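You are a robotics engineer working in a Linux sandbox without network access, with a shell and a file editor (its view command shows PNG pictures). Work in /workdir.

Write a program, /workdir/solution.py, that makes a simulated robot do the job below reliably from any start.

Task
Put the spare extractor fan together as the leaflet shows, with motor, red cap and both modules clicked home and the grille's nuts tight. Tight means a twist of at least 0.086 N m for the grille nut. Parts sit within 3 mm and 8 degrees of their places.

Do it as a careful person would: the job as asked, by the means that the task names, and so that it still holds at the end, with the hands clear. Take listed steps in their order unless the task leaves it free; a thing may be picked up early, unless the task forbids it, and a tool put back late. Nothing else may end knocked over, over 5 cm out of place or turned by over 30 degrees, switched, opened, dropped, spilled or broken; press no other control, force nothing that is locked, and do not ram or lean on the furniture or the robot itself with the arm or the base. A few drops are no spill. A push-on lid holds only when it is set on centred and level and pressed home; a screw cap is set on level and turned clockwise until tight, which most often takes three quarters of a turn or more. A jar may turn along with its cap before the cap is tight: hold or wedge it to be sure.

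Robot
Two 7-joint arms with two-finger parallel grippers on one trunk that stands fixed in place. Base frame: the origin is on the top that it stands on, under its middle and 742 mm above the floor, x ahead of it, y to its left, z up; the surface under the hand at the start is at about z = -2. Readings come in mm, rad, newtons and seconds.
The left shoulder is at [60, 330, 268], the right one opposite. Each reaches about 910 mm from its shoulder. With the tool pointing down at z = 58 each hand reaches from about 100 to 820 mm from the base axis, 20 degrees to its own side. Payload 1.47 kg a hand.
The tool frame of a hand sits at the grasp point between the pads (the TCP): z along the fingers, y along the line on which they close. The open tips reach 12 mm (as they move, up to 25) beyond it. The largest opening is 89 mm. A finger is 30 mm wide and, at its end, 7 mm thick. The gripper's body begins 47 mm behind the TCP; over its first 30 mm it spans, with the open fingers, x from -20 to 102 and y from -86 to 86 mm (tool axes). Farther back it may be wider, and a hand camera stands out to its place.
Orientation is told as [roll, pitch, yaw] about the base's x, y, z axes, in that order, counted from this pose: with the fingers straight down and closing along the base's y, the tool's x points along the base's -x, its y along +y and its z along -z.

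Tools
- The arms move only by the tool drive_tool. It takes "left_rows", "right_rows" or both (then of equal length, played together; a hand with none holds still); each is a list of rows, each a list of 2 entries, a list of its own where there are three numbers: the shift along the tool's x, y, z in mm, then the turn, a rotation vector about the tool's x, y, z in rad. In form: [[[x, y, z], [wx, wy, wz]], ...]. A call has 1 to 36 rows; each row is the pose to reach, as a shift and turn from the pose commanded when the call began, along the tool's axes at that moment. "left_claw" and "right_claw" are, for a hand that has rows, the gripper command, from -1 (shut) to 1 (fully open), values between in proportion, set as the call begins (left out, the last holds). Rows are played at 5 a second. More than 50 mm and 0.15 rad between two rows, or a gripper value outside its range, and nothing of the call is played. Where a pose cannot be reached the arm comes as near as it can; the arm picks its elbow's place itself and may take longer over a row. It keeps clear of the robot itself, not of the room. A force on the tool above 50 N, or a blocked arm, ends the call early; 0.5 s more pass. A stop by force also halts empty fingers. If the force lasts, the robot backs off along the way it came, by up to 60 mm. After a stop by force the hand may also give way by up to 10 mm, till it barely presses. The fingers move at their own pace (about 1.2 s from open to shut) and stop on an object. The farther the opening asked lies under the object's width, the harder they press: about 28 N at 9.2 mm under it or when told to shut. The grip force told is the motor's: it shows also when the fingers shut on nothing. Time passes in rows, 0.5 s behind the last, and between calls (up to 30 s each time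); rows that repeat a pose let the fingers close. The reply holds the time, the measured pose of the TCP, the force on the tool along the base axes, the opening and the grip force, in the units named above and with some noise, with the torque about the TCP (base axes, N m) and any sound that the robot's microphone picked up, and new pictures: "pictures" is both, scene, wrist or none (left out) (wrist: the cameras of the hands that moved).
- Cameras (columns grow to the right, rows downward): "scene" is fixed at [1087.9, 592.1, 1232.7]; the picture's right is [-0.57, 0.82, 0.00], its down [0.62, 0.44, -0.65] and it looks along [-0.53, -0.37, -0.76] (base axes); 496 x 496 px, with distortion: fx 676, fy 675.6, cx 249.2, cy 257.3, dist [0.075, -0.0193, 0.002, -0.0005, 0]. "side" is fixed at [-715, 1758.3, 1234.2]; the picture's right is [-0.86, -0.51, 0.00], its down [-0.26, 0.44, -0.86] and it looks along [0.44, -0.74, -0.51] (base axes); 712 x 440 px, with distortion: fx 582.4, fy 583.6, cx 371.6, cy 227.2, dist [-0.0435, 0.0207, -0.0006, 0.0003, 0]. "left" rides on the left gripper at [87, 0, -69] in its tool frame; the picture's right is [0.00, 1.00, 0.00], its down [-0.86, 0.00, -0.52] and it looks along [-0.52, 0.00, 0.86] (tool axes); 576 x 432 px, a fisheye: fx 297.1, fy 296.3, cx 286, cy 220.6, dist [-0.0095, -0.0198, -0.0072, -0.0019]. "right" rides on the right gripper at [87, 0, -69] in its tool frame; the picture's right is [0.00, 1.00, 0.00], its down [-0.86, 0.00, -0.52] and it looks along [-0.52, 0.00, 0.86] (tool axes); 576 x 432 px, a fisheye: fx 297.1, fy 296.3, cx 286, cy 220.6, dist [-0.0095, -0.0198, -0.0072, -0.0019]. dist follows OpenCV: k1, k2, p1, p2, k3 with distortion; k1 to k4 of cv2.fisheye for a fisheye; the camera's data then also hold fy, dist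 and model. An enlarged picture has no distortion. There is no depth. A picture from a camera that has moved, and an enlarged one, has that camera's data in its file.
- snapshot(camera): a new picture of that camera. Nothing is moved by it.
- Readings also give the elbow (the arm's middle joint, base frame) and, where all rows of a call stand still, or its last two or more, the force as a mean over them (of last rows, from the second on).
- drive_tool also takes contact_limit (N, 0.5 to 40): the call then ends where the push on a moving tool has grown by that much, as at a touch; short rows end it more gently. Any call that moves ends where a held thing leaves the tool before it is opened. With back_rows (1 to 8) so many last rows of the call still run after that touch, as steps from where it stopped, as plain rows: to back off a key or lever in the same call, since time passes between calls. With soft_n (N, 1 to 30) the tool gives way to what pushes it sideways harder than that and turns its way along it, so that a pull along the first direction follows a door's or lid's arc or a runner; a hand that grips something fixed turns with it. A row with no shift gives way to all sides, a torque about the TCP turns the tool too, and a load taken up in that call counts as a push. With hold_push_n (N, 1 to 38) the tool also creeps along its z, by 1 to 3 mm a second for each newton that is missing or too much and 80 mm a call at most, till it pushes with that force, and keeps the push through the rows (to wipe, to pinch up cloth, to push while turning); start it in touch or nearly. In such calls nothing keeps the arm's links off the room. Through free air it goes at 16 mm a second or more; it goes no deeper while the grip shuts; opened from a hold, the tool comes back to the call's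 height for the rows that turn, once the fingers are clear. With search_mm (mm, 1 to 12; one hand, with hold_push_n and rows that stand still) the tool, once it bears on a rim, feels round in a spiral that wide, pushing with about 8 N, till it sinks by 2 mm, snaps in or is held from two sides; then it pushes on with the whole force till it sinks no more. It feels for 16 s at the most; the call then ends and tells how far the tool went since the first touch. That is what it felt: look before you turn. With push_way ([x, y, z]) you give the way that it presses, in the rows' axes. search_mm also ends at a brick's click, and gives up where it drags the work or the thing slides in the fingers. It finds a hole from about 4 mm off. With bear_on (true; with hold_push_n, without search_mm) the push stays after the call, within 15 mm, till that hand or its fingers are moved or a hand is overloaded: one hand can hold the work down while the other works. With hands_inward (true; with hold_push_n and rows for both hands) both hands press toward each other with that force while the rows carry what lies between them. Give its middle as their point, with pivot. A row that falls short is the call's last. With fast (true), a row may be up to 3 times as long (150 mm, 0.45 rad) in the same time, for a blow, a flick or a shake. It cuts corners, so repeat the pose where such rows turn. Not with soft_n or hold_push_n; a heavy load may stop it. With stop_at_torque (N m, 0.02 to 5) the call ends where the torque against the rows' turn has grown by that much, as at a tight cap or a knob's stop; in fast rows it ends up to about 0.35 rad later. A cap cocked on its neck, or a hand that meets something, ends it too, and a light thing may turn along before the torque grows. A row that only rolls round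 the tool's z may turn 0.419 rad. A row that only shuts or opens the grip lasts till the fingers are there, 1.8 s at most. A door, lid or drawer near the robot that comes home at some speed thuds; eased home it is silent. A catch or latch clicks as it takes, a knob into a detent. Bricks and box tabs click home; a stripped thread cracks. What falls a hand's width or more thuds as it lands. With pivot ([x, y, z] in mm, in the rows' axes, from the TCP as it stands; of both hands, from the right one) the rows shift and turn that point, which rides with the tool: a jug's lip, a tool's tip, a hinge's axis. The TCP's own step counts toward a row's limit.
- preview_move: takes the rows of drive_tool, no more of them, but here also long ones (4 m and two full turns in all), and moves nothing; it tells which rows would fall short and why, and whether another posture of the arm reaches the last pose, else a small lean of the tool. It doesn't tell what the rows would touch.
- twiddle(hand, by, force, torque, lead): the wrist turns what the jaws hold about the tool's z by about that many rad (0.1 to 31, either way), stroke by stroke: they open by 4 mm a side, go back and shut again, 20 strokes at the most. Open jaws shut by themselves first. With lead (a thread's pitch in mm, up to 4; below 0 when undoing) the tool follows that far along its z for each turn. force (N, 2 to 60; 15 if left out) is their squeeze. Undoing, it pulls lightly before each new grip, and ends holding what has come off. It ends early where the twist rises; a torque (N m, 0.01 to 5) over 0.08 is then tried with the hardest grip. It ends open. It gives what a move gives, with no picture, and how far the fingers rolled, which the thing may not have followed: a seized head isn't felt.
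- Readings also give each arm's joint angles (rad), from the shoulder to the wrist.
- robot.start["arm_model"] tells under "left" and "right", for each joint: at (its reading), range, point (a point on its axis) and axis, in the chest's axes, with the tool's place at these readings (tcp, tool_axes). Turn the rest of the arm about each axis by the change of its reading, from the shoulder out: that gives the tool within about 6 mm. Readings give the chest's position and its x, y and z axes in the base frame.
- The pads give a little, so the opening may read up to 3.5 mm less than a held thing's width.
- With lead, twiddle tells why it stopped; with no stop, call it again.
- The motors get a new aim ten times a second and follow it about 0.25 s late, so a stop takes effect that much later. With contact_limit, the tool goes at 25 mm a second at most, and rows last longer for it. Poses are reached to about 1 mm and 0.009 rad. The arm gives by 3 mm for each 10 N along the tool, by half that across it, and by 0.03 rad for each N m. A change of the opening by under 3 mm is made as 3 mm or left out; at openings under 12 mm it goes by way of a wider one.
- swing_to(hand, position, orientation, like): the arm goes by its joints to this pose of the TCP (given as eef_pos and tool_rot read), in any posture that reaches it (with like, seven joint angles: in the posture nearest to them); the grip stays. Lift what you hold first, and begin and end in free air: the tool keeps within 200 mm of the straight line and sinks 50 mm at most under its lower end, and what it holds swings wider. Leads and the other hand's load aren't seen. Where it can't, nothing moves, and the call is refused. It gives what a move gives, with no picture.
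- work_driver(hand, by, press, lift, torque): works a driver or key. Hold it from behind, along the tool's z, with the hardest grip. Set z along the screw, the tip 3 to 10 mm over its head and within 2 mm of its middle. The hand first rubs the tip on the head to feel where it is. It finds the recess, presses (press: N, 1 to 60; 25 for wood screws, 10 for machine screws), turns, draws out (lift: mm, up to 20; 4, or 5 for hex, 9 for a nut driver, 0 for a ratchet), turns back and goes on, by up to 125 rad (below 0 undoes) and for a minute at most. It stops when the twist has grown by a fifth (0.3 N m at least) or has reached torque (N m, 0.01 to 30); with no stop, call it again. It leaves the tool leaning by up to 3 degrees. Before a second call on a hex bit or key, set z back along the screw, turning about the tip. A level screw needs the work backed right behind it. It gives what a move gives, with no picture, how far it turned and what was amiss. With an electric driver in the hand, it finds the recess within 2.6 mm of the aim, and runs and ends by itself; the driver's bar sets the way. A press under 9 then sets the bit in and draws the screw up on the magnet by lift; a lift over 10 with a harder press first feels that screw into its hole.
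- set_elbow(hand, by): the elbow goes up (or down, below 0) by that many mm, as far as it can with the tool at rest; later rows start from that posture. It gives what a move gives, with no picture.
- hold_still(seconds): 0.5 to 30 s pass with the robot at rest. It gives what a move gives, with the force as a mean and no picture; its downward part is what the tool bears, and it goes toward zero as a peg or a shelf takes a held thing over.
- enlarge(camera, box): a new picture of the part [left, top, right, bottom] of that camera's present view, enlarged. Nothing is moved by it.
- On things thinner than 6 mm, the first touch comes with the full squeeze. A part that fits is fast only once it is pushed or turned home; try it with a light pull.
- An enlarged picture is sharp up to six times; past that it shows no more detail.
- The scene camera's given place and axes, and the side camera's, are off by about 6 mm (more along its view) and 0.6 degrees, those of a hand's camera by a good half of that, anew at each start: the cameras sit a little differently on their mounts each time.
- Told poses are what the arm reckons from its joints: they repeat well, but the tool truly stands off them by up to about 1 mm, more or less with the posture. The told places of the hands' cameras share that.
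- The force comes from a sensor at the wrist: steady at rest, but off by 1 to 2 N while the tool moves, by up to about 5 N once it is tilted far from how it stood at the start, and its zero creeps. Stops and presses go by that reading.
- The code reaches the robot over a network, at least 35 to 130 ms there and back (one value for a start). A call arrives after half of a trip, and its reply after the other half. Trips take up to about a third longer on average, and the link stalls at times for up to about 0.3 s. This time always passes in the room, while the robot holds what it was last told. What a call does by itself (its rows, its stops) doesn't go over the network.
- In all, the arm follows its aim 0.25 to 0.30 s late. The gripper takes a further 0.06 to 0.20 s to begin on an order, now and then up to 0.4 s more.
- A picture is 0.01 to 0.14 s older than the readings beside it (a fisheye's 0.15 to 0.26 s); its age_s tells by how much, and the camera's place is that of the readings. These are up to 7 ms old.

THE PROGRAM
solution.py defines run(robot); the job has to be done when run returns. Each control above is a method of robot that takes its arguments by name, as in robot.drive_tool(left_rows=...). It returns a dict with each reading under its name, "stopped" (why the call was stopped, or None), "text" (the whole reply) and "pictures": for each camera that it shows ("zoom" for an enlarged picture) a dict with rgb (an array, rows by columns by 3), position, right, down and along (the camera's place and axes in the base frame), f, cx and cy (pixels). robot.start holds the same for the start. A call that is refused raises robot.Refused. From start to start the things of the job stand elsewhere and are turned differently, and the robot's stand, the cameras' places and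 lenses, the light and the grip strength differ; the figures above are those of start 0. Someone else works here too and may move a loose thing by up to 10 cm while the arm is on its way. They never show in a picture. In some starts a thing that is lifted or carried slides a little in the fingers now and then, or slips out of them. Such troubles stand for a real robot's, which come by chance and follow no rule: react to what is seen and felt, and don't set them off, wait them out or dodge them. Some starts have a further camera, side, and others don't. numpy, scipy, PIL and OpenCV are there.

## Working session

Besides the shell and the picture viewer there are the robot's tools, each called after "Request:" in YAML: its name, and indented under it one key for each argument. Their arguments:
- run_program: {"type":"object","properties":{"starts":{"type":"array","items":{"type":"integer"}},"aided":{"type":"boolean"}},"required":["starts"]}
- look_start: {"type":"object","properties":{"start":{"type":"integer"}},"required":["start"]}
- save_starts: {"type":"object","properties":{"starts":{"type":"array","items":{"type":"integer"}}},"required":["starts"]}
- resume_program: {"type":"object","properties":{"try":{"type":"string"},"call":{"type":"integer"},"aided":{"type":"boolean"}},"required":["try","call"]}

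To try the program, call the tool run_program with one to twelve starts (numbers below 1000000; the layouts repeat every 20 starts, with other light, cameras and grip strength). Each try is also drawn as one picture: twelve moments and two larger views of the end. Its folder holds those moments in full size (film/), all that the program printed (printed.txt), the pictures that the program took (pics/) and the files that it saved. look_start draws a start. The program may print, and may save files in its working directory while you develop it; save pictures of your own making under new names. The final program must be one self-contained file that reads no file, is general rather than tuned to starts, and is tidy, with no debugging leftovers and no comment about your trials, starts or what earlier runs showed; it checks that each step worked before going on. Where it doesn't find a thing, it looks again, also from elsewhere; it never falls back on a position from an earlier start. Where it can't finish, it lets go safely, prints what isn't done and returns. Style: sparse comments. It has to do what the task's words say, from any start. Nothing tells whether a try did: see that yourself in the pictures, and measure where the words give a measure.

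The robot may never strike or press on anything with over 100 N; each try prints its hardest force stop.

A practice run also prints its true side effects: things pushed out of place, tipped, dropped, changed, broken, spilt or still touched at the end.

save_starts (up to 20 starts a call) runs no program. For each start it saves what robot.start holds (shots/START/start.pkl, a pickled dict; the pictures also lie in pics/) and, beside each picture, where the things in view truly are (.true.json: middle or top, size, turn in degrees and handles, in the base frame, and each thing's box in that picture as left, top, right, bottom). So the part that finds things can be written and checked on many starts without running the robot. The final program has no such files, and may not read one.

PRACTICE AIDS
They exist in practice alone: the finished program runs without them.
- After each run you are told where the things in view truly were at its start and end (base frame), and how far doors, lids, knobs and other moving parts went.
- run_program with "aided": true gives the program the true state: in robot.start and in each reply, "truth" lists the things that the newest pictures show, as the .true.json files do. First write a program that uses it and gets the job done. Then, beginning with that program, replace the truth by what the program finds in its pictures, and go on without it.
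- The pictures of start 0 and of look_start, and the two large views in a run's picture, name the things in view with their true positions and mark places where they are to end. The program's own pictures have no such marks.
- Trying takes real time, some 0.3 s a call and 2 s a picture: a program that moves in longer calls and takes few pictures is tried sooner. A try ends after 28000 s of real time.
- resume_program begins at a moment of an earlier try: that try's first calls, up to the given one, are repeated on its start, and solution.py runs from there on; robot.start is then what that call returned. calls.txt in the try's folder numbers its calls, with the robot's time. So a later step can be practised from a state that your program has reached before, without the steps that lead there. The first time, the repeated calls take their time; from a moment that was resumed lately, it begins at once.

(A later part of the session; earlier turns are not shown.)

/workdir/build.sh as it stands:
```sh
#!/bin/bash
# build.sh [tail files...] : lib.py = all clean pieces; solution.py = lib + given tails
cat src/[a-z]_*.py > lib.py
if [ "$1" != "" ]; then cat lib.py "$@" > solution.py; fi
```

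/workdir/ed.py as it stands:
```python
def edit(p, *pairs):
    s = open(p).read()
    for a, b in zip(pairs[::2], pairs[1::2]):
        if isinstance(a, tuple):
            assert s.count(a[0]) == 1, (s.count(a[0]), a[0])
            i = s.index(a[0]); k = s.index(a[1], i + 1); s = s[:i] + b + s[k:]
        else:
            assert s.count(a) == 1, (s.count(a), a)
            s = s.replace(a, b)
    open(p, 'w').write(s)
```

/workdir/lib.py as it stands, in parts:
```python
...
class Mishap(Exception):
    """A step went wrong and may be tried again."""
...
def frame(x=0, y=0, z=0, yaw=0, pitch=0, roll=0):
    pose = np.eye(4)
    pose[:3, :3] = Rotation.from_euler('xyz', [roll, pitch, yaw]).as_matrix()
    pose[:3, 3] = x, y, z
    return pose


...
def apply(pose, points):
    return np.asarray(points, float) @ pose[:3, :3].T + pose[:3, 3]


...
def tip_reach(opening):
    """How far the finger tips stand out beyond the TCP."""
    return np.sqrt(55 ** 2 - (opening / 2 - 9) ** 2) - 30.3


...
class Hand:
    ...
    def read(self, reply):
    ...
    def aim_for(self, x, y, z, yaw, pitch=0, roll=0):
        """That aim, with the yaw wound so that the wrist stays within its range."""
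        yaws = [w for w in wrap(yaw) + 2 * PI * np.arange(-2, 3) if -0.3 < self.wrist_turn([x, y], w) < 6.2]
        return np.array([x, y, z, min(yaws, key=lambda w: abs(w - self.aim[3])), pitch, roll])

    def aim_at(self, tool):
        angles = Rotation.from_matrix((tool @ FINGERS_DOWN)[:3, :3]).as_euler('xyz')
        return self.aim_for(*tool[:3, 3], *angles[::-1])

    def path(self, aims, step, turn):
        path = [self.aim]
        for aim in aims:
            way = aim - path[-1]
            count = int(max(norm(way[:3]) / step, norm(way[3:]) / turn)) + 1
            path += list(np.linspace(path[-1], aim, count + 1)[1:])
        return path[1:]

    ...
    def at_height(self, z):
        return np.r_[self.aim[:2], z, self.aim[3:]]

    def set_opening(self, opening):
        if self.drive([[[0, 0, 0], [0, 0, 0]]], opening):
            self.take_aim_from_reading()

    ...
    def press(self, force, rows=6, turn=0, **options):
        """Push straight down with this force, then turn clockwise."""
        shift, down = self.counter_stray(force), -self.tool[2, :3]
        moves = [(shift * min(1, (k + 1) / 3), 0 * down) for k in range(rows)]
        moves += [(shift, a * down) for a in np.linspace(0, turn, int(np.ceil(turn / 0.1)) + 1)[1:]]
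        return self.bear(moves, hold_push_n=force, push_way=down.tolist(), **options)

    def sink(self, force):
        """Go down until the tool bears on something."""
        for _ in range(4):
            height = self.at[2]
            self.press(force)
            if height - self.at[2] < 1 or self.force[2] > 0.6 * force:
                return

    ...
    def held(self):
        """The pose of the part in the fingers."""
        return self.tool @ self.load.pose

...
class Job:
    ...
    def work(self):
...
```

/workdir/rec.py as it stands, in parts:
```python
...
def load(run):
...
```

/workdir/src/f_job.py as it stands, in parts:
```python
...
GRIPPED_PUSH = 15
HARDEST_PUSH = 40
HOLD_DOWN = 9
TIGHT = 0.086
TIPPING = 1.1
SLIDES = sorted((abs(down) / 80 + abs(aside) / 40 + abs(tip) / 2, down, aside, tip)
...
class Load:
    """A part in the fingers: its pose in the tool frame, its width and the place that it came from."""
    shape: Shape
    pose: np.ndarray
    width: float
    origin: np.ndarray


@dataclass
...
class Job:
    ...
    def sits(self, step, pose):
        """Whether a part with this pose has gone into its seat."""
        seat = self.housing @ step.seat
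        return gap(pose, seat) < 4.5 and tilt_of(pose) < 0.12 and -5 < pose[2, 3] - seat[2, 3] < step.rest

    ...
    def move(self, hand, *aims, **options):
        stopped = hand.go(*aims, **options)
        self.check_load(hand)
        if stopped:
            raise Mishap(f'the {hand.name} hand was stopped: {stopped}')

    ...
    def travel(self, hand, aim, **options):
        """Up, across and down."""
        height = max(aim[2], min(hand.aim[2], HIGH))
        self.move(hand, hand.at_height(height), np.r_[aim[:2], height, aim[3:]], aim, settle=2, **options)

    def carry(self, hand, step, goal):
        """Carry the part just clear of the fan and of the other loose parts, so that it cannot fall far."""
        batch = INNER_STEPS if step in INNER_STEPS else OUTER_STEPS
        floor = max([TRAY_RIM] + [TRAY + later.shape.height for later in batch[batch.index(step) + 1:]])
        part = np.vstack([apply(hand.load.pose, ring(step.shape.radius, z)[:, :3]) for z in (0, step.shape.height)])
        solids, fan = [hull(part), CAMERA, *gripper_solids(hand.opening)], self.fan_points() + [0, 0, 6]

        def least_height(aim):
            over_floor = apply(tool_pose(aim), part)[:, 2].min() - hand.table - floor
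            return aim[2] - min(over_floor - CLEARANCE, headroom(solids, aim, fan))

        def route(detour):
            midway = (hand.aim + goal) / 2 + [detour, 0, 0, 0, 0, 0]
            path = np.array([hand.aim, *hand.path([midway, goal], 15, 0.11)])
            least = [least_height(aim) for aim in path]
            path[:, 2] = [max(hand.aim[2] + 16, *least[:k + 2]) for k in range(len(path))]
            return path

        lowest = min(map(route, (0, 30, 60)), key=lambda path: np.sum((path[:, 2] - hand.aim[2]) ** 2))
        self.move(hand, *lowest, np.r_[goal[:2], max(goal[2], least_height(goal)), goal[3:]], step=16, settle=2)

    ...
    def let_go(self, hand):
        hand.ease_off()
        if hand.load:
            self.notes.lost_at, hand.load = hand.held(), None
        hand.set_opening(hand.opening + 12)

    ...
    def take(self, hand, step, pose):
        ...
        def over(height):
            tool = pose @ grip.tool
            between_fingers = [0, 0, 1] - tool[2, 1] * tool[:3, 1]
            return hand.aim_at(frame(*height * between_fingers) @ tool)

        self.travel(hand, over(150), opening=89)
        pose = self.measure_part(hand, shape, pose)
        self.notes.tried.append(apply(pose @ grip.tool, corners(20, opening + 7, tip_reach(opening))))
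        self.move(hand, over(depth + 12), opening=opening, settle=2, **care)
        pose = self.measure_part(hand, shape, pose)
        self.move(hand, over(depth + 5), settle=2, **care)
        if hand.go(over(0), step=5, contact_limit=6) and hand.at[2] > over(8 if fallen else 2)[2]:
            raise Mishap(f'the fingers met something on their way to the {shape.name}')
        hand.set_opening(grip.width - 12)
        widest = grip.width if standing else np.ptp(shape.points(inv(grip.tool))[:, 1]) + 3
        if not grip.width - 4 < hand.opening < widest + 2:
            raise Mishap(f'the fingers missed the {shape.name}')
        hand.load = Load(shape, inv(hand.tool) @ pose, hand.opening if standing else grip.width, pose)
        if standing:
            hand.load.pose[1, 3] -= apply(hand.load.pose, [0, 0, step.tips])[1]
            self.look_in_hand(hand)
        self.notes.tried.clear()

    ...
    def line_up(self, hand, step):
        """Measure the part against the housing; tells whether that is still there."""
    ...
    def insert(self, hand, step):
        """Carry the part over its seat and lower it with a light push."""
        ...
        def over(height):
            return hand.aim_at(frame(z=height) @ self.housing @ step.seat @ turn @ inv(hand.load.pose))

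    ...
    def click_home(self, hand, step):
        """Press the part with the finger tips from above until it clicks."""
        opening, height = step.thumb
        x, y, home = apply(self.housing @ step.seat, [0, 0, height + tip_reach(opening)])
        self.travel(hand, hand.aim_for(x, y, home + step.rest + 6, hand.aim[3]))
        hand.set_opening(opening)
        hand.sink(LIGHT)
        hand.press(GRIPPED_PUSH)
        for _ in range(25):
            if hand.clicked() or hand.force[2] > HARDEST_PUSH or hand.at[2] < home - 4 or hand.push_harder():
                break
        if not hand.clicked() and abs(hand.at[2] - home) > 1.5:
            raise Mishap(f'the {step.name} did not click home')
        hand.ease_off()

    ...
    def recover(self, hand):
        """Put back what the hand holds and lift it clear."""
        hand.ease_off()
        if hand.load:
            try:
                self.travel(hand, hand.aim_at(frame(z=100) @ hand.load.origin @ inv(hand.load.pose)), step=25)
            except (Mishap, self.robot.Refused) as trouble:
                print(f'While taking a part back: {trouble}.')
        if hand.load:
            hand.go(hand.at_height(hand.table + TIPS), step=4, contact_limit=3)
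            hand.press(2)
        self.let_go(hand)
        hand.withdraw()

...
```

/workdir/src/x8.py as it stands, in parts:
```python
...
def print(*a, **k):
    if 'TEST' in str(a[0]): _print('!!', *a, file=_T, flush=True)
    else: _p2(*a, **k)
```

```bash
cd /workdir && awk '/== click_home left (motor|timer)/,/== fit/' runs/035_start377/trace.txt | cut -c1-150; grep -h "held thing left" -B2 runs/0[23]*/trace.txt | grep -B2 "L  rows=2 " | cut -c1-200 | head -20
```

```text
== click_home left motor
59 L  rows=5 > 317.0 -25.7 65.4 | 0.002 -0.004 -0.227 F 0.26 -0.06 0.01 Tz 0.01 w 52.0 g 0.1 t 108.2
60 L  rows=1 claw=-0.55 > 317.0 -25.7 65.4 | 0.002 -0.004 -0.227 F 0.21 -0.03 0.0 Tz 0.02 w 20.0 g 0.0 t 109.6
61 L  rows=6 hold_push_n=4 > 316.9 -25.8 56.3 | 0.002 -0.004 -0.227 F 0.3 -0.06 0.35 Tz 0.01 w 20.0 g 0.0 t 111.5
62 L  rows=6 hold_push_n=4 > 317.0 -25.9 56.2 | 0.002 -0.002 -0.227 F -0.39 0.87 4.01 Tz 0.01 w 20.0 g 0.5 t 113.3
63 L  rows=6 hold_push_n=15 > 316.7 -25.9 56.1 | -0.002 -0.007 -0.227 F -0.26 2.18 15.26 Tz 0.02 w 20.3 g 0.3 t 115.1
64 L  rows=2 > 316.6 -25.8 56.0 | -0.003 -0.009 -0.227 F 0.1 1.8 16.8 Tz 0.02 w 20.3 g 0.2 t 116.1
65 L  rows=2 > 316.5 -25.6 56.0 | -0.005 -0.01 -0.227 F 0.5 1.1 18.2 Tz 0.02 w 20.3 g 0.4 t 117.1
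66 L  rows=2 > 316.4 -25.7 56.0 | -0.005 -0.01 -0.227 F 0.1 1.5 20.1 Tz 0.01 w 20.3 g 1.3 t 118.2
67 L  rows=2 > 316.5 -25.8 55.9 | -0.004 -0.01 -0.227 F -0.5 2.4 22.5 Tz 0.0 w 20.3 g 1.3 t 119.2
68 L  rows=2 > 316.4 -25.6 55.9 | -0.005 -0.012 -0.227 F -0.6 2.1 23.9 Tz 0.02 w 20.8 g 1.1 t 120.2
69 L  rows=2 > 316.4 -25.7 55.8 | -0.005 -0.014 -0.227 F -0.9 2.5 25.9 Tz 0.01 w 20.8 g 1.8 t 121.2
70 L  rows=2 > 316.1 -25.4 55.4 | -0.009 -0.016 -0.227 F -0.5 2.0 27.2 Tz 0.01 w 20.8 g 1.4 t 122.3
71 L  rows=2 > 316.8 -25.0 55.1 | -0.007 -0.009 -0.227 F -0.3 2.6 29.1 Tz 0.02 w 20.8 g 2.1 t 123.3 heard: snap
72 L  rows=6 hold_push_n=1 > 316.9 -25.7 55.0 | 0.001 -0.003 -0.229 F -0.25 0.35 1.56 Tz 0.0 w 20.0 g 0.5 t 125.1
73 L  rows=6 > 316.7 -25.8 190.4 | 0.001 -0.003 -0.227 F 0.22 0.54 0.64 Tz 0.01 w 20.0 g 0.1 t 126.9
== fit left impeller
== click_home left timer module
207 L  rows=5 > 331.7 46.5 106.2 | -0.005 0.004 1.346 F 0.64 0.0 0.45 Tz 0.01 w 55.9 g 0.0 t 307.4
208 L  rows=1 claw=-0.69 > 331.7 46.5 106.1 | -0.005 0.004 1.346 F 0.63 0.09 0.31 Tz 0.01 w 13.5 g 0.0 t 308.9
209 L  rows=6 hold_push_n=4 > 331.9 46.8 96.5 | -0.005 0.004 1.346 F 0.73 -0.22 0.24 Tz 0.02 w 13.5 g 0.0 t 310.7
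210 L  rows=6 hold_push_n=4 > 331.8 46.5 95.4 | -0.005 0.004 1.346 F 0.04 -0.09 3.64 Tz 0.01 w 13.5 g 0.5 t 312.5
211 L  rows=6 hold_push_n=15 > 331.5 46.8 95.0 | -0.014 0.009 1.346 F -0.4 -0.28 14.08 Tz 0.01 w 14.0 g 1.4 t 314.3
212 L  rows=2 > 331.4 46.9 94.9 | -0.016 0.009 1.344 F -0.7 -0.1 16.8 Tz 0.01 w 14.0 g 1.7 t 315.4
213 L  rows=2 > 331.4 47.1 94.6 | -0.018 0.012 1.344 F -0.6 -0.9 18.0 Tz 0.02 w 14.0 g 1.5 t 316.4
214 L  rows=2 > 331.4 47.1 94.4 | -0.018 0.012 1.344 F -1.3 -0.3 20.3 Tz 0.02 w 14.0 g 1.9 t 317.4
215 L  rows=2 > 331.4 47.0 94.1 | -0.018 0.012 1.344 F -1.8 0.4 22.0 Tz 0.01 w 14.0 g 1.3 t 318.4
216 L  rows=2 > 331.3 47.3 93.8 | -0.019 0.014 1.344 F -2.0 -0.3 23.9 Tz 0.01 w 14.0 g 1.5 t 319.5
217 L  rows=2 > 331.3 47.3 93.5 | -0.019 0.014 1.344 F -2.7 0.3 26.1 Tz 0.02 w 14.0 g 1.1 t 320.5
218 L  rows=2 > 331.1 47.3 93.3 | -0.023 0.014 1.344 F -1.4 0.3 27.4 Tz 0.01 w 14.0 g 0.9 t 321.5
219 L  rows=2 > 330.6 47.5 90.0 | -0.021 0.014 1.344 F -0.5 -2.7 23.5 Tz 0.05 w 14.0 g 1.2 t 322.5 heard: snap
220 L  rows=6 hold_push_n=1 > 331.6 46.7 91.1 | -0.005 0.004 1.346 F 0.23 0.41 1.22 Tz 0.03 w 13.5 g 0.1 t 324.4
221 L  rows=5 > 331.7 47.3 190.0 | -0.005 0.004 1.346 F 0.22 0.21 0.84 Tz 0.01 w 13.5 g 0.1 t 326.0
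222 L  rows=16 > 331.9 420.2 299.3 | -0.452 0.349 0.492 F 0.69 0.59 0.34 Tz -0.06 w 13.5 g 0.1 t 329.8
== fit right grille
706 L  rows=2 > 402.2 175.6 97.0 | -0.016 -0.005 0.763 F 0.3 1.1 22.4 Tz 0.0 w 26.4 g 3.7 t 1189.1
707 L  rows=2 > 402.8 175.5 94.6 | -0.009 -0.002 0.765 F 1.3 1.2 19.8 Tz 0.0 w 12.7 g 3.8 t 1190.7 heard: snap
--
!! Trying the first nut again: the right hand was stopped: stopped in row 4 (right hand): the held thing left the tool; the commanded pose is now the measured one.
--
137 L  rows=2 > 336.9 -15.3 58.8 | -0.012 -0.005 0.302 F -1.0 0.7 23.9 Tz 0.02 w 20.9 g 1.5 t 246.2
138 L  rows=2 > 336.6 -13.7 57.3 | -0.012 -0.003 0.299 F -0.5 1.4 24.8 Tz 0.07 w 21.6 g 6.3 t 247.9 heard: snap
139 L  rows=6 hold_push_n=1 > 336.3 -12.6 58.3 | 0.0 -0.005 0.298 F 0.2 -0.3 0.4 Tz 0.02 w 20.0 g 0.0 t 249.0 stopped in row 4 (left hand): the held thing left the tool; the commanded pose is now the 
--
123 L  rows=2 > 330.3 63.7 59.5 | -0.011 -0.012 0.319 F 1.1 1.4 23.7 Tz 0.01 w 20.3 g 1.8 t 233.8
124 L  rows=2 > 330.3 65.5 58.1 | -0.004 -0.005 0.319 F 1.3 4.3 26.9 Tz -0.07 w 23.1 g 3.5 t 235.4 heard: snap
--
135 L  rows=1 claw=-0.73 > 337.3 318.5 39.7 | 0.0 -0.501 1.564 F -0.57 -1.8 2.85 Tz 0.0 w 11.5 g 0.1 t 232.5 stopped in row 1 (left hand): the held thing left the tool; the commanded pose is now the m
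--
93 L  rows=2 > 339.5 -58.1 49.9 | -0.016 0.0 0.323 F -1.1 1.1 24.1 Tz 0.0 w 20.7 g 2.0 t 170.8
94 L  rows=2 > 338.8 -56.9 48.6 | -0.005 0.0 0.323 F -2.2 3.5 25.6 Tz -0.02 w 20.7 g 2.4 t 172.6 heard: snap
--
48 L  rows=20 > 300.4 117.2 85.8 | 0.0 -0.002 2.494 F -0.2 -0.2 0.0 Tz 0.0 w 28.1 g 0.0 t 93.1 stopped in row 5 (left hand): the held thing left the tool; the commanded pose is now the measured one
--
95 L  rows=2 > 374.8 -76.8 52.7 | -0.014 -0.012 0.272 F 1.1 0.8 27.8 Tz 0.03 w 20.9 g 2.2 t 173.6
```

```bash
cd /workdir && cat > /tmp/q.py <<'EOF'
import glob,re,numpy as np
seat={'motor':(0,0),'impeller':(0,0),'red':(0,0),'damp':(0,-73),'timer':(0,73)}
n={}
for f in sorted(glob.glob('/workdir/runs/0[23]*/trace.txt')):
    L=open(f).read().split('\n'); H=None
    for i,l in enumerate(L):
        if l.startswith('== insert'): cur=l.split()[3]; n.setdefault(cur,[0,0])[0]+=1
        if 'locate_housing housing' in l: H=[float(v) for v in l.split()[4:]]
        if 'search_mm' in l:
            n[cur][1]+=1
            if cur not in seat: continue
            before=[x for x in L[i-3:i] if '# sits' in x][-1].split('rel')[1].split()[:3]
            after=[x for x in L[i+1:i+3] if '# sits' in x]
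            nxt=[x for x in L[i:] if 'locate_housing housing' in x]
            if not after or not nxt: continue
            H2=[float(v) for v in nxt[0].split()[4:]]
            def S(H):
                a=np.radians(H[5]); R=np.array([[np.cos(a),-np.sin(a)],[np.sin(a),np.cos(a)]]); return np.array(H[:2])+R@seat[cur],R
            d=S(H)[1].T@(S(H2)[0]-S(H)[0])
            print(f.split('/')[-2],cur,'before',*before,'after',*after[0].split('rel')[0].split()[-1:],*after[0].split('rel')[1].split()[:3],'seat moved',d.round(1), re.findall(r'hand\): (.{0,40})',l))
print(n)
EOF
python3 /tmp/q.py
```

```text
021_start1 impeller before 0.7 0.8 -18.0 after False 4.0 1.0 -19.5 seat moved [0.8 0.7] []
021_start1 impeller before 0.6 0.2 -18.1 after False 4.1 0.4 -19.1 seat moved [ 1.1 -0.5] []
021_start1 impeller before 0.4 0.1 -18.2 after False 3.0 1.2 -18.6 seat moved [ 2.9 -3. ] []
021_start1 impeller before -0.1 -0.1 -18.1 after False 3.0 1.0 -19.6 seat moved [-0.3  0. ] []
021_start1 impeller before -0.4 -0.2 -18.2 after False -0.2 -3.5 -18.4 seat moved [-1.8 -1.3] []
021_start1 impeller before 0.7 0.6 -18.2 after False 3.8 1.7 -18.2 seat moved [0.4 1.8] []
021_start1 impeller before 1.1 0.4 -17.7 after False 3.1 0.3 -18.7 seat moved [0.9 0.4] []
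021_start1 impeller before 0.3 0.6 -18.0 after False 1.8 -2.3 -19.1 seat moved [-0.2  0. ] []
021_start1 impeller before 1.3 1.2 -18.0 after False 4.0 3.5 -19.0 seat moved [2.4 4.4] []
021_start6 damp before -0.1 -1.0 13.1 after False 3.6 4.0 5.9 seat moved [-2.5 -0.9] ['it sank and bears again, or is held from']
021_start6 timer before 2.5 1.7 12.4 after True 2.7 -1.2 7.4 seat moved [-6.4 -1.4] []
021_start8 impeller before 0.5 -0.7 16.3 after False 0.8 -0.4 12.5 seat moved [ 2.8 -4.4] []
021_start8 impeller before 0.4 -0.6 15.0 after False 4.1 -1.2 14.2 seat moved [ 5.3 -3.3] []
021_start8 impeller before -0.1 -0.4 13.7 after False 0.6 -3.4 13.4 seat moved [ 1.2 -0.8] []
021_start8 impeller before 0.5 -0.4 14.1 after False 1.1 -3.1 13.1 seat moved [-0.1  0.2] []
021_start8 impeller before 0.5 -0.1 14.1 after False 3.1 1.0 13.9 seat moved [1.6 1.1] []
021_start8 impeller before 0.2 -0.1 14.2 after False 4.1 0.1 13.9 seat moved [1.1 0.6] []
021_start8 impeller before 0.2 -0.6 14.1 after False 3.9 0.7 12.8 seat moved [ 0.6 -0.2] []
021_start8 impeller before 0.1 -0.5 13.7 after False 3.5 0.4 13.3 seat moved [0.6 0.2] []
021_start8 impeller before 0.0 -0.3 13.4 after False 3.2 0.9 12.8 seat moved [0.1 0.1] []
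021_start8 impeller before 0.7 -0.1 13.3 after False 1.4 -3.2 12.0 seat moved [0.7 0.2] []
021_start8 impeller before 0.2 -0.2 13.0 after False 0.1 -3.1 12.5 seat moved [2.1 0.1] []
021_start8 impeller before 0.6 0.4 12.8 after False 0.4 -2.7 12.3 seat moved [0.2 0. ] []
021_start8 impeller before 0.7 -0.7 13.0 after False 1.3 -3.7 11.9 seat moved [1.3 0.2] []
021_start8 impeller before 0.4 -0.7 13.3 after False 3.0 0.2 12.4 seat moved [-0.1  0.7] []
021_start8 impeller before 0.6 -0.5 12.5 after False 2.1 3.2 11.2 seat moved [2.2 2.4] []
021_start8 impeller before -0.2 -0.2 13.1 after False 2.7 0.4 11.9 seat moved [0.3 0.4] []
021_start8 impeller before -0.2 0.4 12.9 after False -0.2 -2.4 12.5 seat moved [0.9 0.8] []
021_start8 impeller before 0.2 0.1 13.0 after False 1.1 -2.8 12.9 seat moved [0.6 0.4] []
023_start17 timer before 1.0 -1.0 13.8 after True -2.0 3.0 6.3 seat moved [-1.9  2.7] ['it sank and bears again, or is held from']
026_start9 damp before 0.7 -0.5 12.7 after True 1.6 -0.9 4.2 seat moved [-2.1  0.1] ['it sank and bears again, or is held from']
029_start1 damp before 0.1 -0.9 13.9 after True -3.3 2.0 6.1 seat moved [-2.2  1.1] ['it sank and bears again, or is held from']
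029_start12 damp before 0.5 -1.6 13.3 after True -3.4 2.5 5.6 seat moved [-2.2  1.5] ['it sank and bears again, or is held from']
030_start61 damp before 1.1 -0.6 12.4 after True 2.4 -0.2 7.4 seat moved [-0.5 -0.5] ['it sank and bears again, or is held from']
030_start62 damp before 0.5 -0.9 13.5 after True -1.2 1.9 8.2 seat moved [-2.1  1.2] ['it sank and bears again, or is held from']
030_start65 timer before 0.7 -0.3 13.9 after True -2.1 -0.6 5.6 seat moved [ 0.2 -0.1] ['it sank and bears again, or is held from']
030_start69 damp before 0.5 -1.0 13.4 after True -2.5 1.8 8.4 seat moved [-1.6  1.9] ['it sank and bears again, or is held from']
030_start70 damp before 0.7 -0.9 13.7 after True -1.4 2.0 5.7 seat moved [-1.2  0.7] ['it sank and bears again, or is held from']
030_start71 red before -0.4 0.4 5.9 after True -0.5 2.9 1.2 seat moved [0.3 5.1] []
030_start71 timer before 0.6 -0.2 14.2 after True -3.6 -0.4 8.7 seat moved [-2.3  1.1] ['it sank and bears again, or is held from']
031_start105 timer before 0.2 -0.6 13.3 after True -2.7 -0.2 4.9 seat moved [-0.2  1.4] ['it sank and bears again, or is held from']
031_start111 red before -0.2 0.0 6.4 after True -0.1 0.5 1.5 seat moved [-0.6  0.5] ['it sank and bears again, or is held from']
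031_start111 timer before 0.7 -0.0 13.7 after True -3.6 0.5 8.1 seat moved [-2.7  2.4] ['it sank and bears again, or is held from']
032_start10 timer before 0.7 0.3 11.6 after True 2.0 2.4 7.3 seat moved [-24.8   3.4] []
032_start3 damp before 0.4 -0.6 15.0 after False 0.0 -3.1 14.7 seat moved [-6.8 -3.9] []
032_start3 timer before 0.4 -1.0 13.8 after True -0.8 3.2 8.8 seat moved [-47.7  35.6] ['it sank and bears again, or is held from']
033_start16 damp before 0.0 -0.9 13.3 after True -1.3 3.3 5.0 seat moved [-27.5  42.1] ['it sank and bears again, or is held from']
033_start4 damp before -0.5 0.2 10.3 after True -0.4 -2.8 5.8 seat moved [  0.5 -14.7] []
035_start406 damp before 0.5 -0.7 13.9 after True -1.9 3.3 8.4 seat moved [-1.4  1.3] ['it sank and bears again, or is held from']
{'impeller': [81, 27], 'grille': [75, 4], 'motor': [73, 0], 'damp': [62, 12], 'timer': [55, 8], 'red': [67, 2], 'first': [57, 1], 'second': [51, 3]}
```

```bash
cd /workdir && cat > /tmp/e.py <<'EOF'
import sys; sys.path.insert(0,'/workdir')
from ed import edit
edit('/workdir/src/f_job.py',
"HOLD_DOWN = 9\n", "HOLD_DOWN = 9\nHEAVIEST_PART = 2.3\n",
'''    """A part in the fingers: its pose in the tool frame, its width and the place that it came from."""
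''','''    """A part in the fingers: its pose in the tool frame, its width, where it came from, and the force without it."""
''',
"    origin: np.ndarray\n", "    origin: np.ndarray\n    tare: float\n",
'''        """Whether a part with this pose has gone into its seat."""
        seat = self.housing @ step.seat
        return gap(pose, seat) < 4.5 and''','''        """Whether a part with this pose has gone into its seat, which it may have dragged along a little."""
        seat = self.housing @ step.seat
        return gap(pose, seat) < 9 and''',
'''    def carry(self, hand, step, goal):
        """Carry the part just clear of the fan and of the other loose parts, so that it cannot fall far."""
''','''    def lift_off(self, hand):
        """Raise a part from the fan and weigh it; if the fan hangs on it, set both down again."""
        if gap(hand.held(), self.housing) > HOUSING.radius:
            return
        start, name = hand.aim, hand.load.shape.name
        self.move(hand, hand.at_height(start[2] + 16), step=6, settle=4)
        if hand.load.tare - hand.force[2] > HEAVIEST_PART:
            hand.go(start, step=3)
            hand.sink(LIGHT)
            hand.press(GRIPPED_PUSH)
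            self.let_go(hand)
            raise Mishap(f'the {name} is stuck in the fan')

    def carry(self, hand, step, goal):
        """Carry the part just clear of the fan and of the other loose parts, so that it cannot fall far."""
        self.lift_off(hand)
''',
'''        self.move(hand, over(depth + 5), settle=2, **care)
''','''        self.move(hand, over(depth + 5), settle=3, **care)
        tare = hand.force[2]
''',
"hand.opening if standing else grip.width, pose)", "hand.opening if standing else grip.width, pose, tare)",
'''        x, y, home = apply(self.housing @ step.seat, [0, 0, height + tip_reach(opening)])
        self.travel(hand, hand.aim_for(x, y, home + step.rest + 6, hand.aim[3]))
        hand.set_opening(opening)
''','''        home = hand.table + step.seat[2, 3] + height + tip_reach(opening)
        above = home + step.rest + 6
        self.move(hand, hand.at_height(above + 10), settle=2)
        self.line_up(hand, step)
        self.travel(hand, hand.aim_for(*(self.housing @ step.seat)[:2, 3], above, hand.aim[3]))
        hand.set_opening(opening)
''',
'''            try:
                self.travel(hand, hand.aim_at(frame(z=100)''','''            try:
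                self.lift_off(hand)
                self.travel(hand, hand.aim_at(frame(z=100)''')
EOF
python3 /tmp/e.py && cat src/x9.py src/x8.py && grep -h "fit.*locate_housing housing" runs/035_start{310,406}/trace.txt | cut -c1-90; grep -h "# calibrate" runs/035_start{310,406}/trace.txt
```

```text
def _run(robot):
    job = Job(robot)
    rng = np.random.default_rng(int(abs(robot.start['left_eef_pos'][0]) * 10))
    insert, seen = job.insert, set()

    def stale(hand, step):
        if step not in seen:
            seen.add(step)
            a, d = rng.uniform(0, 2 * PI), rng.uniform(30, 90)
            job.housing = frame(d * np.cos(a), 0.5 * d * np.sin(a)) @ job.housing @ frame(yaw=rng.uniform(-0.3, 0.3))
            _say('!! TEST housing belief off by', round(d * np.cos(a)), round(0.5 * d * np.sin(a)))
        insert(hand, step)

    job.insert = stale
    job.screw_tight = lambda h, s: None
    job.work()


def _run(robot):
    job = Job(robot)
    rng = np.random.default_rng(int(abs(robot.start['left_eef_pos'][0]) * 10))
    dropped, carry, move = set(), job.carry, job.move

    def cut(hand, *aims, **options):
        path = hand.path(aims, 16, 0.12)
        f = rng.uniform(0.05, 1)
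        k = max(2, int(f * len(path)))
        move(hand, *path[:k - 1], step=17)
        hand.go(*path[k - 1:k + 2], step=17, opening=hand.opening + 8, settle=5)
        job.notes.lost_at, hand.load = hand.held(), None
        raise Mishap(f'TEST drop at {f:.1f} h {job.notes.lost_at[2, 3] - hand.table:.0f}')

    def drop_first(hand, step, goal):
        if step not in dropped:
            dropped.add(step)
            job.move = cut
        try:
            return carry(hand, step, goal)
        finally:
            job.move = move

    job.carry = drop_first
    job.screw_tight = lambda h, s: None
    for hand in (job.right, job.left):
        job.persist('calibration', job.calibrate, hand)
    for step in STEPS:
        hand = job.left if step in INNER_STEPS else job.right
        try:
            job.persist(step.name, job.fit, hand, step)
        except GiveUp as e:
            print('GIVEUP', e)
            return
_p2 = print
def print(*a, **k):
    if 'TEST' in str(a[0]): _print('!!', *a, file=_T, flush=True)
    else: _p2(*a, **k)
    fit 15 locate_housing housing 354.6 33.3 -8.2 0.1 -0.0 -6.5 1.00
    fit 17 locate_housing housing 355.6 33.3 -8.6 -0.0 0.0 -6.6 1.00
    fit 24 locate_housing housing 352.9 34.1 -8.2 0.1 -0.0 -6.5 1.00
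    fit 26 locate_housing housing 354.2 34.4 -8.6 -0.1 0.1 -6.6 0.95
    fit 33 locate_housing housing 353.1 34.2 -8.1 0.1 -0.0 -6.5 1.00
    fit 35 locate_housing housing 354.1 34.4 -8.9 -0.1 0.1 -6.6 1.00
    fit 42 locate_housing housing 351.8 34.1 -8.1 0.1 -0.0 -6.5 1.00
    fit 44 locate_housing housing 353.0 34.3 -8.6 0.0 0.2 -6.6 0.99
    fit 51 locate_housing housing 350.6 33.8 -8.2 0.0 0.0 -7.0 0.99
    fit 53 locate_housing housing 351.7 34.5 -8.5 -0.1 0.0 -7.2 1.00
    fit 60 locate_housing housing 351.0 33.3 -9.0 -0.0 0.1 -7.2 0.99
    fit 15 locate_housing housing 314.8 89.6 -3.4 -0.3 -0.0 -4.7 1.00
    fit 17 locate_housing housing 315.1 91.2 -2.5 -0.1 -0.1 -4.7 1.00
    fit 24 locate_housing housing 314.8 90.2 -3.5 -0.3 -0.1 -4.7 1.00
    fit 26 locate_housing housing 314.8 91.5 -2.2 -0.0 -0.1 -4.8 0.96
    fit 33 locate_housing housing 315.3 90.2 -3.5 -0.3 -0.0 -4.7 1.00
    fit 35 locate_housing housing 315.3 91.7 -2.1 -0.0 -0.1 -4.8 1.00
    fit 47 locate_housing housing 315.4 89.2 -3.5 -0.3 -0.0 -4.7 1.00
    fit 49 locate_housing housing 315.4 90.2 -2.1 -0.1 -0.1 -4.8 0.96
    fit 56 locate_housing housing 314.5 91.6 -3.5 -0.3 -0.0 -5.1 1.00
    fit 58 locate_housing housing 314.9 92.9 -2.2 -0.1 -0.0 -5.2 1.00
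    fit 65 locate_housing housing 314.4 93.6 -2.2 0.0 -0.0 -5.5 0.98
  # calibrate right mount 1.0 -2.7 -2.6 -0.2 0.2 -0.0 housing 354.7 32.9 -8.5 0.0 0.0 -6.5
  # calibrate left mount -0.1 3.1 -8.9 -0.2 0.0 -0.2 housing 355.4 33.8 -8.6 0.0 0.0 -6.6
  # calibrate right mount -0.6 -0.7 -5.1 0.1 -0.1 0.0 housing 315.2 92.1 -1.9 0.0 0.0 -4.7
  # calibrate left mount 2.8 -3.1 1.0 -0.1 0.3 -0.2 housing 315.0 91.6 -2.0 0.0 0.0 -4.6
```

```bash
cd /workdir && cat > src/x10.py <<'EOF'


def _run(robot):
    job = Job(robot)
    sits, count = job.sits, {}

    def doubt(step, pose):
        if job.left.load or job.right.load:
            count[step] = count.get(step, 0) + 1
            if count[step] <= 3:
                sits(step, pose)
                return False
        return sits(step, pose)

    job.sits = doubt
    job.screw_tight = lambda h, s: None
    job.work()
EOF
./build.sh src/devtail.py src/x10.py; python3 -c "import solution"
```

```text
(no output)
```

Request:
run_program:
  starts: [310,377,406,4]

```text
start 310: the program ran to its end; ended at 1032 s after 504 calls; force stops 0; side effects: none; picture: runs/042_start310/film.png
truly, at the start (base frame, mm): spare fan housing middle [356.0, 33.0, 36.0], turned -97.0 degrees; fan impeller middle [437.0, 357.0, 6.0], turned -91.0 degrees; fan grille middle [395.0, -229.0, 17.0], turned -91.0 degrees; fan motor middle [314.0, 243.0, 26.0], turned -91.0 degrees; impeller cap middle [317.0, 313.0, 3.0], turned -91.0 degrees; timer module middle [318.0, 383.0, 13.0], turned -91.0 degrees; damp sensor module middle [436.0, 241.0, 13.0], turned -91.0 degrees; grille nut middle [272.0, -178.0, 3.0], turned -91.0 degrees; grille nut middle [271.0, -278.0, 3.0], turned -91.0 degrees; fan parts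 tray middle [377.0, 307.0, -3.0], turned -91.0 degrees; fan cover tray middle [350.0, -229.0, -3.0], turned -91.0 degrees; fan leaflet middle [625.0, 32.0, 124.0], turned -93.0 degrees
truly, at the end (base frame, mm): spare fan housing middle [364.0, 28.0, 36.0], turned -90.0 degrees; fan impeller middle [364.0, 28.0, 38.0], turned -91.0 degrees; fan grille middle [364.0, 28.0, 63.0], turned -90.0 degrees; fan motor middle [361.0, 28.0, 26.0], turned -90.0 degrees; impeller cap middle [364.0, 28.0, 58.0], turned -76.0 degrees; timer module middle [364.0, 101.0, 45.0], turned -90.0 degrees; damp sensor module middle [363.0, -45.0, 45.0], turned -90.0 degrees; grille nut middle [309.0, 102.0, 83.0], turned -92.0 degrees; grille nut middle [418.0, -46.0, 83.0], turned -158.0 degrees; fan parts tray middle [377.0, 307.0, -3.0], turned -91.0 degrees; fan cover tray middle [350.0, -228.0, -3.0], turned -91.0 degrees
truly, parts that move: teal welcome box left outer wall turns from 90 (shut) to 0 (open) degrees: -0 at the start, -0 to -0 on the way, -0 at the end; teal welcome box left wall top turns from 90 (shut) to 0 (open) degrees: -0 at the start, -0 to -0 on the way, -0 at the end; teal welcome box left inner wall turns from 90 (shut) to 0 (open) degrees: -0 at the start, -0 to -0 on the way, -0 at the end
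Trying the red cap again: the red cap is not where it was.
Trying the damp sensor module again: the damp sensor module is stuck in the fan.
Trying the timer module again: the timer module is stuck in the fan.
Trying the grille again: the grille did not go in.
Trying the first nut again: the nut is stuck in the fan.
The fan is put together.
wall 1708 cpu 99

start 377: the program ran to its end; ended at 1037 s after 495 calls; force stops 0; side effects: none; picture: runs/042_start377/film.png
truly, at the start (base frame, mm): spare fan housing middle [315.0, -25.0, 40.0], turned -103.0 degrees; fan impeller middle [395.0, 293.0, 10.0], turned -88.0 degrees; fan grille middle [335.0, -292.0, 21.0], turned -82.0 degrees; fan motor middle [276.0, 174.0, 30.0], turned -88.0 degrees; impeller cap middle [276.0, 244.0, 7.0], turned -88.0 degrees; timer module middle [274.0, 314.0, 17.0], turned -88.0 degrees; damp sensor module middle [398.0, 177.0, 17.0], turned -88.0 degrees; grille nut middle [207.0, -259.0, 7.0], turned -82.0 degrees; grille nut middle [220.0, -358.0, 7.0], turned -82.0 degrees; fan leaflet middle [586.0, -43.0, 128.0], turned -94.0 degrees; fan cover tray middle [291.0, -298.0, 1.0], turned -82.0 degrees; fan parts tray middle [336.0, 240.0, 1.0], turned -88.0 degrees
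truly, at the end (base frame, mm): spare fan housing middle [309.0, -44.0, 40.0], turned -102.0 degrees; fan impeller middle [310.0, -44.0, 43.0], turned -102.0 degrees; fan grille middle [310.0, -44.0, 67.0], turned -102.0 degrees; fan motor middle [307.0, -44.0, 31.0], turned -101.0 degrees; impeller cap middle [309.0, -44.0, 62.0], turned -85.0 degrees; timer module middle [324.0, 27.0, 49.0], turned -102.0 degrees; damp sensor module middle [294.0, -116.0, 49.0], turned -102.0 degrees; grille nut middle [270.0, 39.0, 87.0], turned -65.0 degrees; grille nut middle [348.0, -128.0, 87.0], turned -81.0 degrees; fan cover tray middle [291.0, -298.0, 1.0], turned -82.0 degrees; fan parts tray middle [336.0, 240.0, 1.0], turned -88.0 degrees
truly, parts that move: teal welcome box left inner wall turns from 90 (shut) to 0 (open) degrees: -0 at the start, -0 to -0 on the way, -0 at the end
Trying the damp sensor module again: the damp sensor module is stuck in the fan.
Trying the timer module again: the timer module is stuck in the fan.
Trying the grille again: the grille did not go in.
The fan is put together.
wall 1827 cpu 93

start 406: the program ran to its end; ended at 817 s after 417 calls; force stops 0; side effects: none; picture: runs/042_start406/film.png
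truly, at the start (base frame, mm): spare fan housing middle [315.0, 93.0, 43.0], turned -95.0 degrees; fan impeller middle [424.0, 385.0, 13.0], turned -100.0 degrees; fan grille middle [337.0, -210.0, 24.0], turned -102.0 degrees; fan motor middle [283.0, 292.0, 33.0], turned -100.0 degrees; impeller cap middle [298.0, 361.0, 9.0], turned -100.0 degrees; timer module middle [310.0, 430.0, 19.0], turned -100.0 degrees; damp sensor module middle [404.0, 271.0, 19.0], turned -100.0 degrees; grille nut middle [227.0, -135.0, 10.0], turned -102.0 degrees; grille nut middle [206.0, -233.0, 10.0], turned -102.0 degrees; fan parts tray middle [356.0, 346.0, 4.0], turned -100.0 degrees; fan leaflet middle [596.0, 61.0, 130.0], turned -96.0 degrees; fan cover tray middle [293.0, -200.0, 4.0], turned -102.0 degrees
truly, at the end (base frame, mm): spare fan housing middle [319.0, 91.0, 43.0], turned -93.0 degrees; fan impeller middle [319.0, 92.0, 45.0], turned -94.0 degrees; fan grille middle [319.0, 92.0, 70.0], turned -93.0 degrees; fan motor middle [317.0, 91.0, 33.0], turned -93.0 degrees; impeller cap middle [319.0, 91.0, 64.0], turned -103.0 degrees; timer module middle [322.0, 164.0, 51.0], turned -92.0 degrees; damp sensor module middle [315.0, 18.0, 51.0], turned -93.0 degrees; grille nut middle [370.0, 14.0, 89.0], turned 167.0 degrees; grille nut middle [268.0, 167.0, 89.0], turned -88.0 degrees; fan parts tray middle [356.0, 346.0, 4.0], turned -100.0 degrees; fan cover tray middle [293.0, -200.0, 4.0], turned -102.0 degrees
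truly, parts that move: teal welcome box left inner wall turns from 90 (shut) to 0 (open) degrees: -0 at the start, -0 to -0 on the way, -0 at the end
Trying the damp sensor module again: the damp sensor module is stuck in the fan.
Trying the timer module again: the timer module is stuck in the fan.
The fan is put together.
wall 1435 cpu 67

start 4: the program ran to its end; ended at 881 s after 439 calls; force stops 0; side effects: none; picture: runs/042_start4/film.png
truly, at the start (base frame, mm): spare fan housing middle [374.0, -77.0, 38.0], turned 83.0 degrees; fan impeller middle [420.0, 232.0, 8.0], turned -95.0 degrees; fan grille middle [357.0, -370.0, 19.0], turned -100.0 degrees; fan motor middle [288.0, 127.0, 28.0], turned -95.0 degrees; impeller cap middle [296.0, 197.0, 4.0], turned -95.0 degrees; timer module middle [303.0, 267.0, 14.0], turned -95.0 degrees; damp sensor module middle [410.0, 116.0, 14.0], turned -95.0 degrees; grille nut middle [245.0, -298.0, 5.0], turned -100.0 degrees; grille nut middle [227.0, -397.0, 5.0], turned -100.0 degrees; fan parts tray middle [356.0, 187.0, -1.0], turned -95.0 degrees; fan cover tray middle [312.0, -362.0, -1.0], turned -100.0 degrees; fan leaflet middle [611.0, -86.0, 125.0], turned -91.0 degrees
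truly, at the end (base frame, mm): spare fan housing middle [379.0, -75.0, 38.0], turned 80.0 degrees; fan impeller middle [380.0, -76.0, 40.0], turned 77.0 degrees; fan grille middle [379.0, -75.0, 65.0], turned 80.0 degrees; fan motor middle [382.0, -76.0, 28.0], turned 79.0 degrees; impeller cap middle [379.0, -75.0, 59.0], turned -90.0 degrees; timer module middle [366.0, -147.0, 46.0], turned 79.0 degrees; damp sensor module middle [393.0, -4.0, 46.0], turned 80.0 degrees; grille nut middle [420.0, -158.0, 84.0], turned -141.0 degrees; grille nut middle [339.0, 7.0, 85.0], turned -2.0 degrees; fan cover tray middle [312.0, -362.0, -1.0], turned -100.0 degrees; fan parts tray middle [356.0, 187.0, -1.0], turned -95.0 degrees
Trying the damp sensor module again: the damp sensor module is stuck in the fan.
Trying the timer module again: the timer module is stuck in the fan.
Trying the second nut again: the nut is stuck in the fan.
The fan is put together.
wall 1451 cpu 80
```

```bash
cd /workdir && awk '/== insert right grille/{f=1} f&&/Trying/{exit} f' runs/042_start310/trace.txt | grep -v "look_in_hand\|hold_push_n=1 " | cut -c1-175 | head -60
```

```text
== insert right grille
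334 L  rows=11 claw=1.0 > 371.7 244.6 220.0 | -0.749 0.302 0.101 F 0.16 0.17 0.3 Tz 0.02 w 88.8 g 0.0 t 648.0
    fit 97 locate_housing housing 361.7 30.4 -8.7 -0.1 0.2 -7.1 0.99
336 R  rows=29 > 361.0 30.2 154.1 | 0.006 0.002 -2.625 F -0.09 -0.01 -1.8 Tz 0.0 w 39.6 g 27.8 t 654.6
    fit 99 line_up grille 361.5 30.8 98.0 -0.1 -0.1 -6.8 0.96
339 R  rows=3 > 360.5 30.1 145.0 | 0.004 0.002 -2.625 F 0.07 -0.01 -1.64 Tz 0.0 w 39.6 g 28.0 t 656.1
340 R  rows=6 contact_limit=5 > 360.6 29.9 115.1 | 0.006 0.002 -2.625 F -0.1 0.3 -1.5 Tz -0.01 w 39.6 g 28.1 t 658.0
341 R  rows=6 hold_push_n=4 > 360.7 30.0 103.8 | 0.004 0.002 -2.625 F 0.21 0.13 -1.66 Tz -0.02 w 39.6 g 28.0 t 659.8
342 R  rows=6 hold_push_n=4 > 361.0 30.6 96.9 | 0.004 0.002 -2.625 F -0.13 -0.24 0.12 Tz -0.1 w 39.6 g 28.3 t 661.6
343 R  rows=6 hold_push_n=4 > 361.6 29.8 96.8 | 0.006 0.002 -2.625 F -0.79 -0.23 2.79 Tz -0.12 w 39.6 g 27.7 t 663.5
  # sits grille True rel 0.5 -0.0 -0.5 -0.1 -0.1 0.3
344 R  rows=6 hold_push_n=8 > 361.4 30.2 96.6 | 0.004 0.003 -2.625 F -0.77 -1.13 6.52 Tz 0.18 w 39.1 g 28.0 t 665.3
  # sits grille True rel 0.2 0.5 -0.7 0.0 -0.0 0.3
345 R  rows=6 hold_push_n=8 search_mm=3 > 363.3 32.0 93.4 | 0.0 0.003 -2.588 F -0.31 -0.32 6.21 Tz 0.12 w 39.1 g 28.0 t 682.1 the right tool went since the first touch: [2.2, 
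  # sits grille True rel 1.7 2.7 -3.9 0.2 0.1 2.4
347 R  rows=7 > 363.8 31.7 109.2 | 0.0 0.004 -2.582 F 0.1 -0.03 -1.76 Tz 0.0 w 39.1 g 28.0 t 686.0
348 R  rows=10 > 360.9 30.1 155.1 | 0.007 0.004 -2.627 F 0.13 0.16 -1.8 Tz 0.0 w 39.1 g 27.9 t 688.7
    fit 106 line_up grille 359.9 32.2 104.3 -0.1 -0.1 -5.2 0.87
    fit 107 line_up grille 357.5 34.1 107.0 -0.2 -0.0 -5.2 0.46
    fit 108 line_up grille 357.6 34.9 106.9 -0.1 -0.2 -5.2 0.57
    fit 109 line_up grille 357.9 37.9 106.9 -0.2 -0.1 -5.2 0.59
    fit 110 line_up grille 359.9 32.3 104.3 -0.1 -0.1 -5.2 0.88
    fit 111 line_up grille 359.9 32.4 104.3 -0.1 -0.1 -5.2 0.88
    fit 112 line_up grille 360.0 35.1 104.7 -0.5 0.1 -5.3 0.74
    fit 113 line_up grille 361.2 30.2 102.8 -0.4 -0.0 -5.3 0.95
    fit 114 line_up grille 361.2 30.2 102.8 -0.4 -0.0 -5.3 0.95
    fit 115 line_up grille 361.4 33.6 103.1 -0.4 0.1 -5.4 0.70
351 R  rows=3 > 361.0 30.1 141.1 | 0.005 0.005 -2.658 F 0.22 0.15 -1.77 Tz 0.0 w 39.1 g 28.1 t 690.3
352 R  rows=6 contact_limit=5 > 361.4 29.9 111.6 | 0.005 0.005 -2.658 F 0.0 0.4 -1.9 Tz 0.0 w 39.1 g 27.9 t 692.1
353 R  rows=6 hold_push_n=4 > 361.7 30.5 108.5 | 0.0 0.006 -2.656 F -0.33 -0.3 1.73 Tz -0.03 w 39.1 g 27.9 t 694.0
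354 R  rows=6 hold_push_n=4 > 360.7 29.5 108.3 | 0.0 0.004 -2.656 F -0.37 0.43 2.96 Tz -0.1 w 39.1 g 27.5 t 695.8
  # sits grille False rel -0.8 -0.6 14.8 -0.0 0.2 0.1
355 R  rows=6 hold_push_n=8 > 361.1 29.5 108.3 | 0.0 0.007 -2.658 F -0.8 0.14 6.15 Tz -0.13 w 39.1 g 28.0 t 697.6
  # sits grille False rel -0.2 -0.5 14.8 0.1 0.1 -0.0
356 R  rows=6 hold_push_n=8 search_mm=3 > 355.1 28.2 101.5 | 0.068 0.03 -2.646 F -0.12 -0.03 5.74 Tz 0.09 w 39.1 g 28.2 t 705.8 the right tool went since the first touch: [-5.
  # sits grille False rel -3.0 -4.7 8.1 -2.4 -3.2 0.7
358 R  rows=7 > 355.5 28.8 116.8 | 0.066 0.03 -2.648 F 0.12 0.09 -1.8 Tz 0.0 w 39.1 g 28.0 t 709.6
359 R  rows=10 > 361.2 29.7 151.4 | 0.005 0.01 -2.655 F 0.24 0.16 -1.97 Tz 0.0 w 39.1 g 27.8 t 712.3
    fit 117 line_up grille 360.4 32.2 100.7 0.2 -0.6 -6.8 0.67
    fit 118 line_up grille 359.2 30.7 101.5 0.6 -0.8 -6.2 0.48
    fit 119 line_up grille 359.8 33.2 101.4 0.3 -0.8 -6.6 0.74
    fit 120 line_up grille 358.3 38.1 103.5 0.2 -0.7 -6.6 0.56
    fit 121 line_up grille 359.7 31.1 100.9 0.3 -0.9 -6.8 0.57
    fit 122 line_up grille 359.8 33.1 101.4 0.3 -0.7 -6.7 0.77
    fit 123 line_up grille 359.9 35.9 101.9 -0.0 -0.4 -6.9 0.74
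    fit 124 line_up grille 361.7 30.2 99.2 -0.0 -0.5 -6.9 0.96
    fit 125 line_up grille 361.7 30.2 99.2 -0.0 -0.5 -6.9 0.95
    fit 126 line_up grille 362.0 33.4 99.5 -0.1 -0.3 -6.9 0.72
362 R  rows=3 > 361.5 30.1 141.5 | 0.003 0.002 -2.655 F 0.31 0.17 -1.92 Tz 0.0 w 39.1 g 28.1 t 713.9
363 R  rows=7 contact_limit=5 > 361.8 29.6 110.8 | -0.003 0.0 -2.655 F 0.2 0.0 -1.6 Tz 0.01 w 39.1 g 28.1 t 715.9
364 R  rows=6 hold_push_n=4 > 362.2 30.1 108.3 | -0.002 0.002 -2.655 F -0.2 -0.3 1.8 Tz 0.09 w 39.1 g 27.7 t 717.7
365 R  rows=6 hold_push_n=4 > 361.6 29.5 108.2 | -0.002 0.002 -2.655 F 0.0 -0.21 3.0 Tz 0.11 w 39.1 g 28.5 t 719.5
  # sits grille False rel -0.0 -0.3 14.8 0.0 0.1 0.2
366 R  rows=6 hold_push_n=8 > 361.3 29.5 108.2 | 0.0 0.005 -2.656 F -0.73 -0.4 6.97 Tz -0.11 w 39.1 g 28.4 t 721.4
  # sits grille False rel -0.1 -0.4 14.8 0.1 -0.1 0.1
367 R  rows=6 hold_push_n=8 search_mm=3 > 352.7 27.4 103.8 | 0.02 0.011 -2.601 F -0.07 -0.1 6.12 Tz -0.05 w 39.6 g 28.4 t 738.2 the right tool went since the first touch: [-8.
  # sits grille False rel -7.6 -4.1 10.4 -0.7 -1.0 3.3
```

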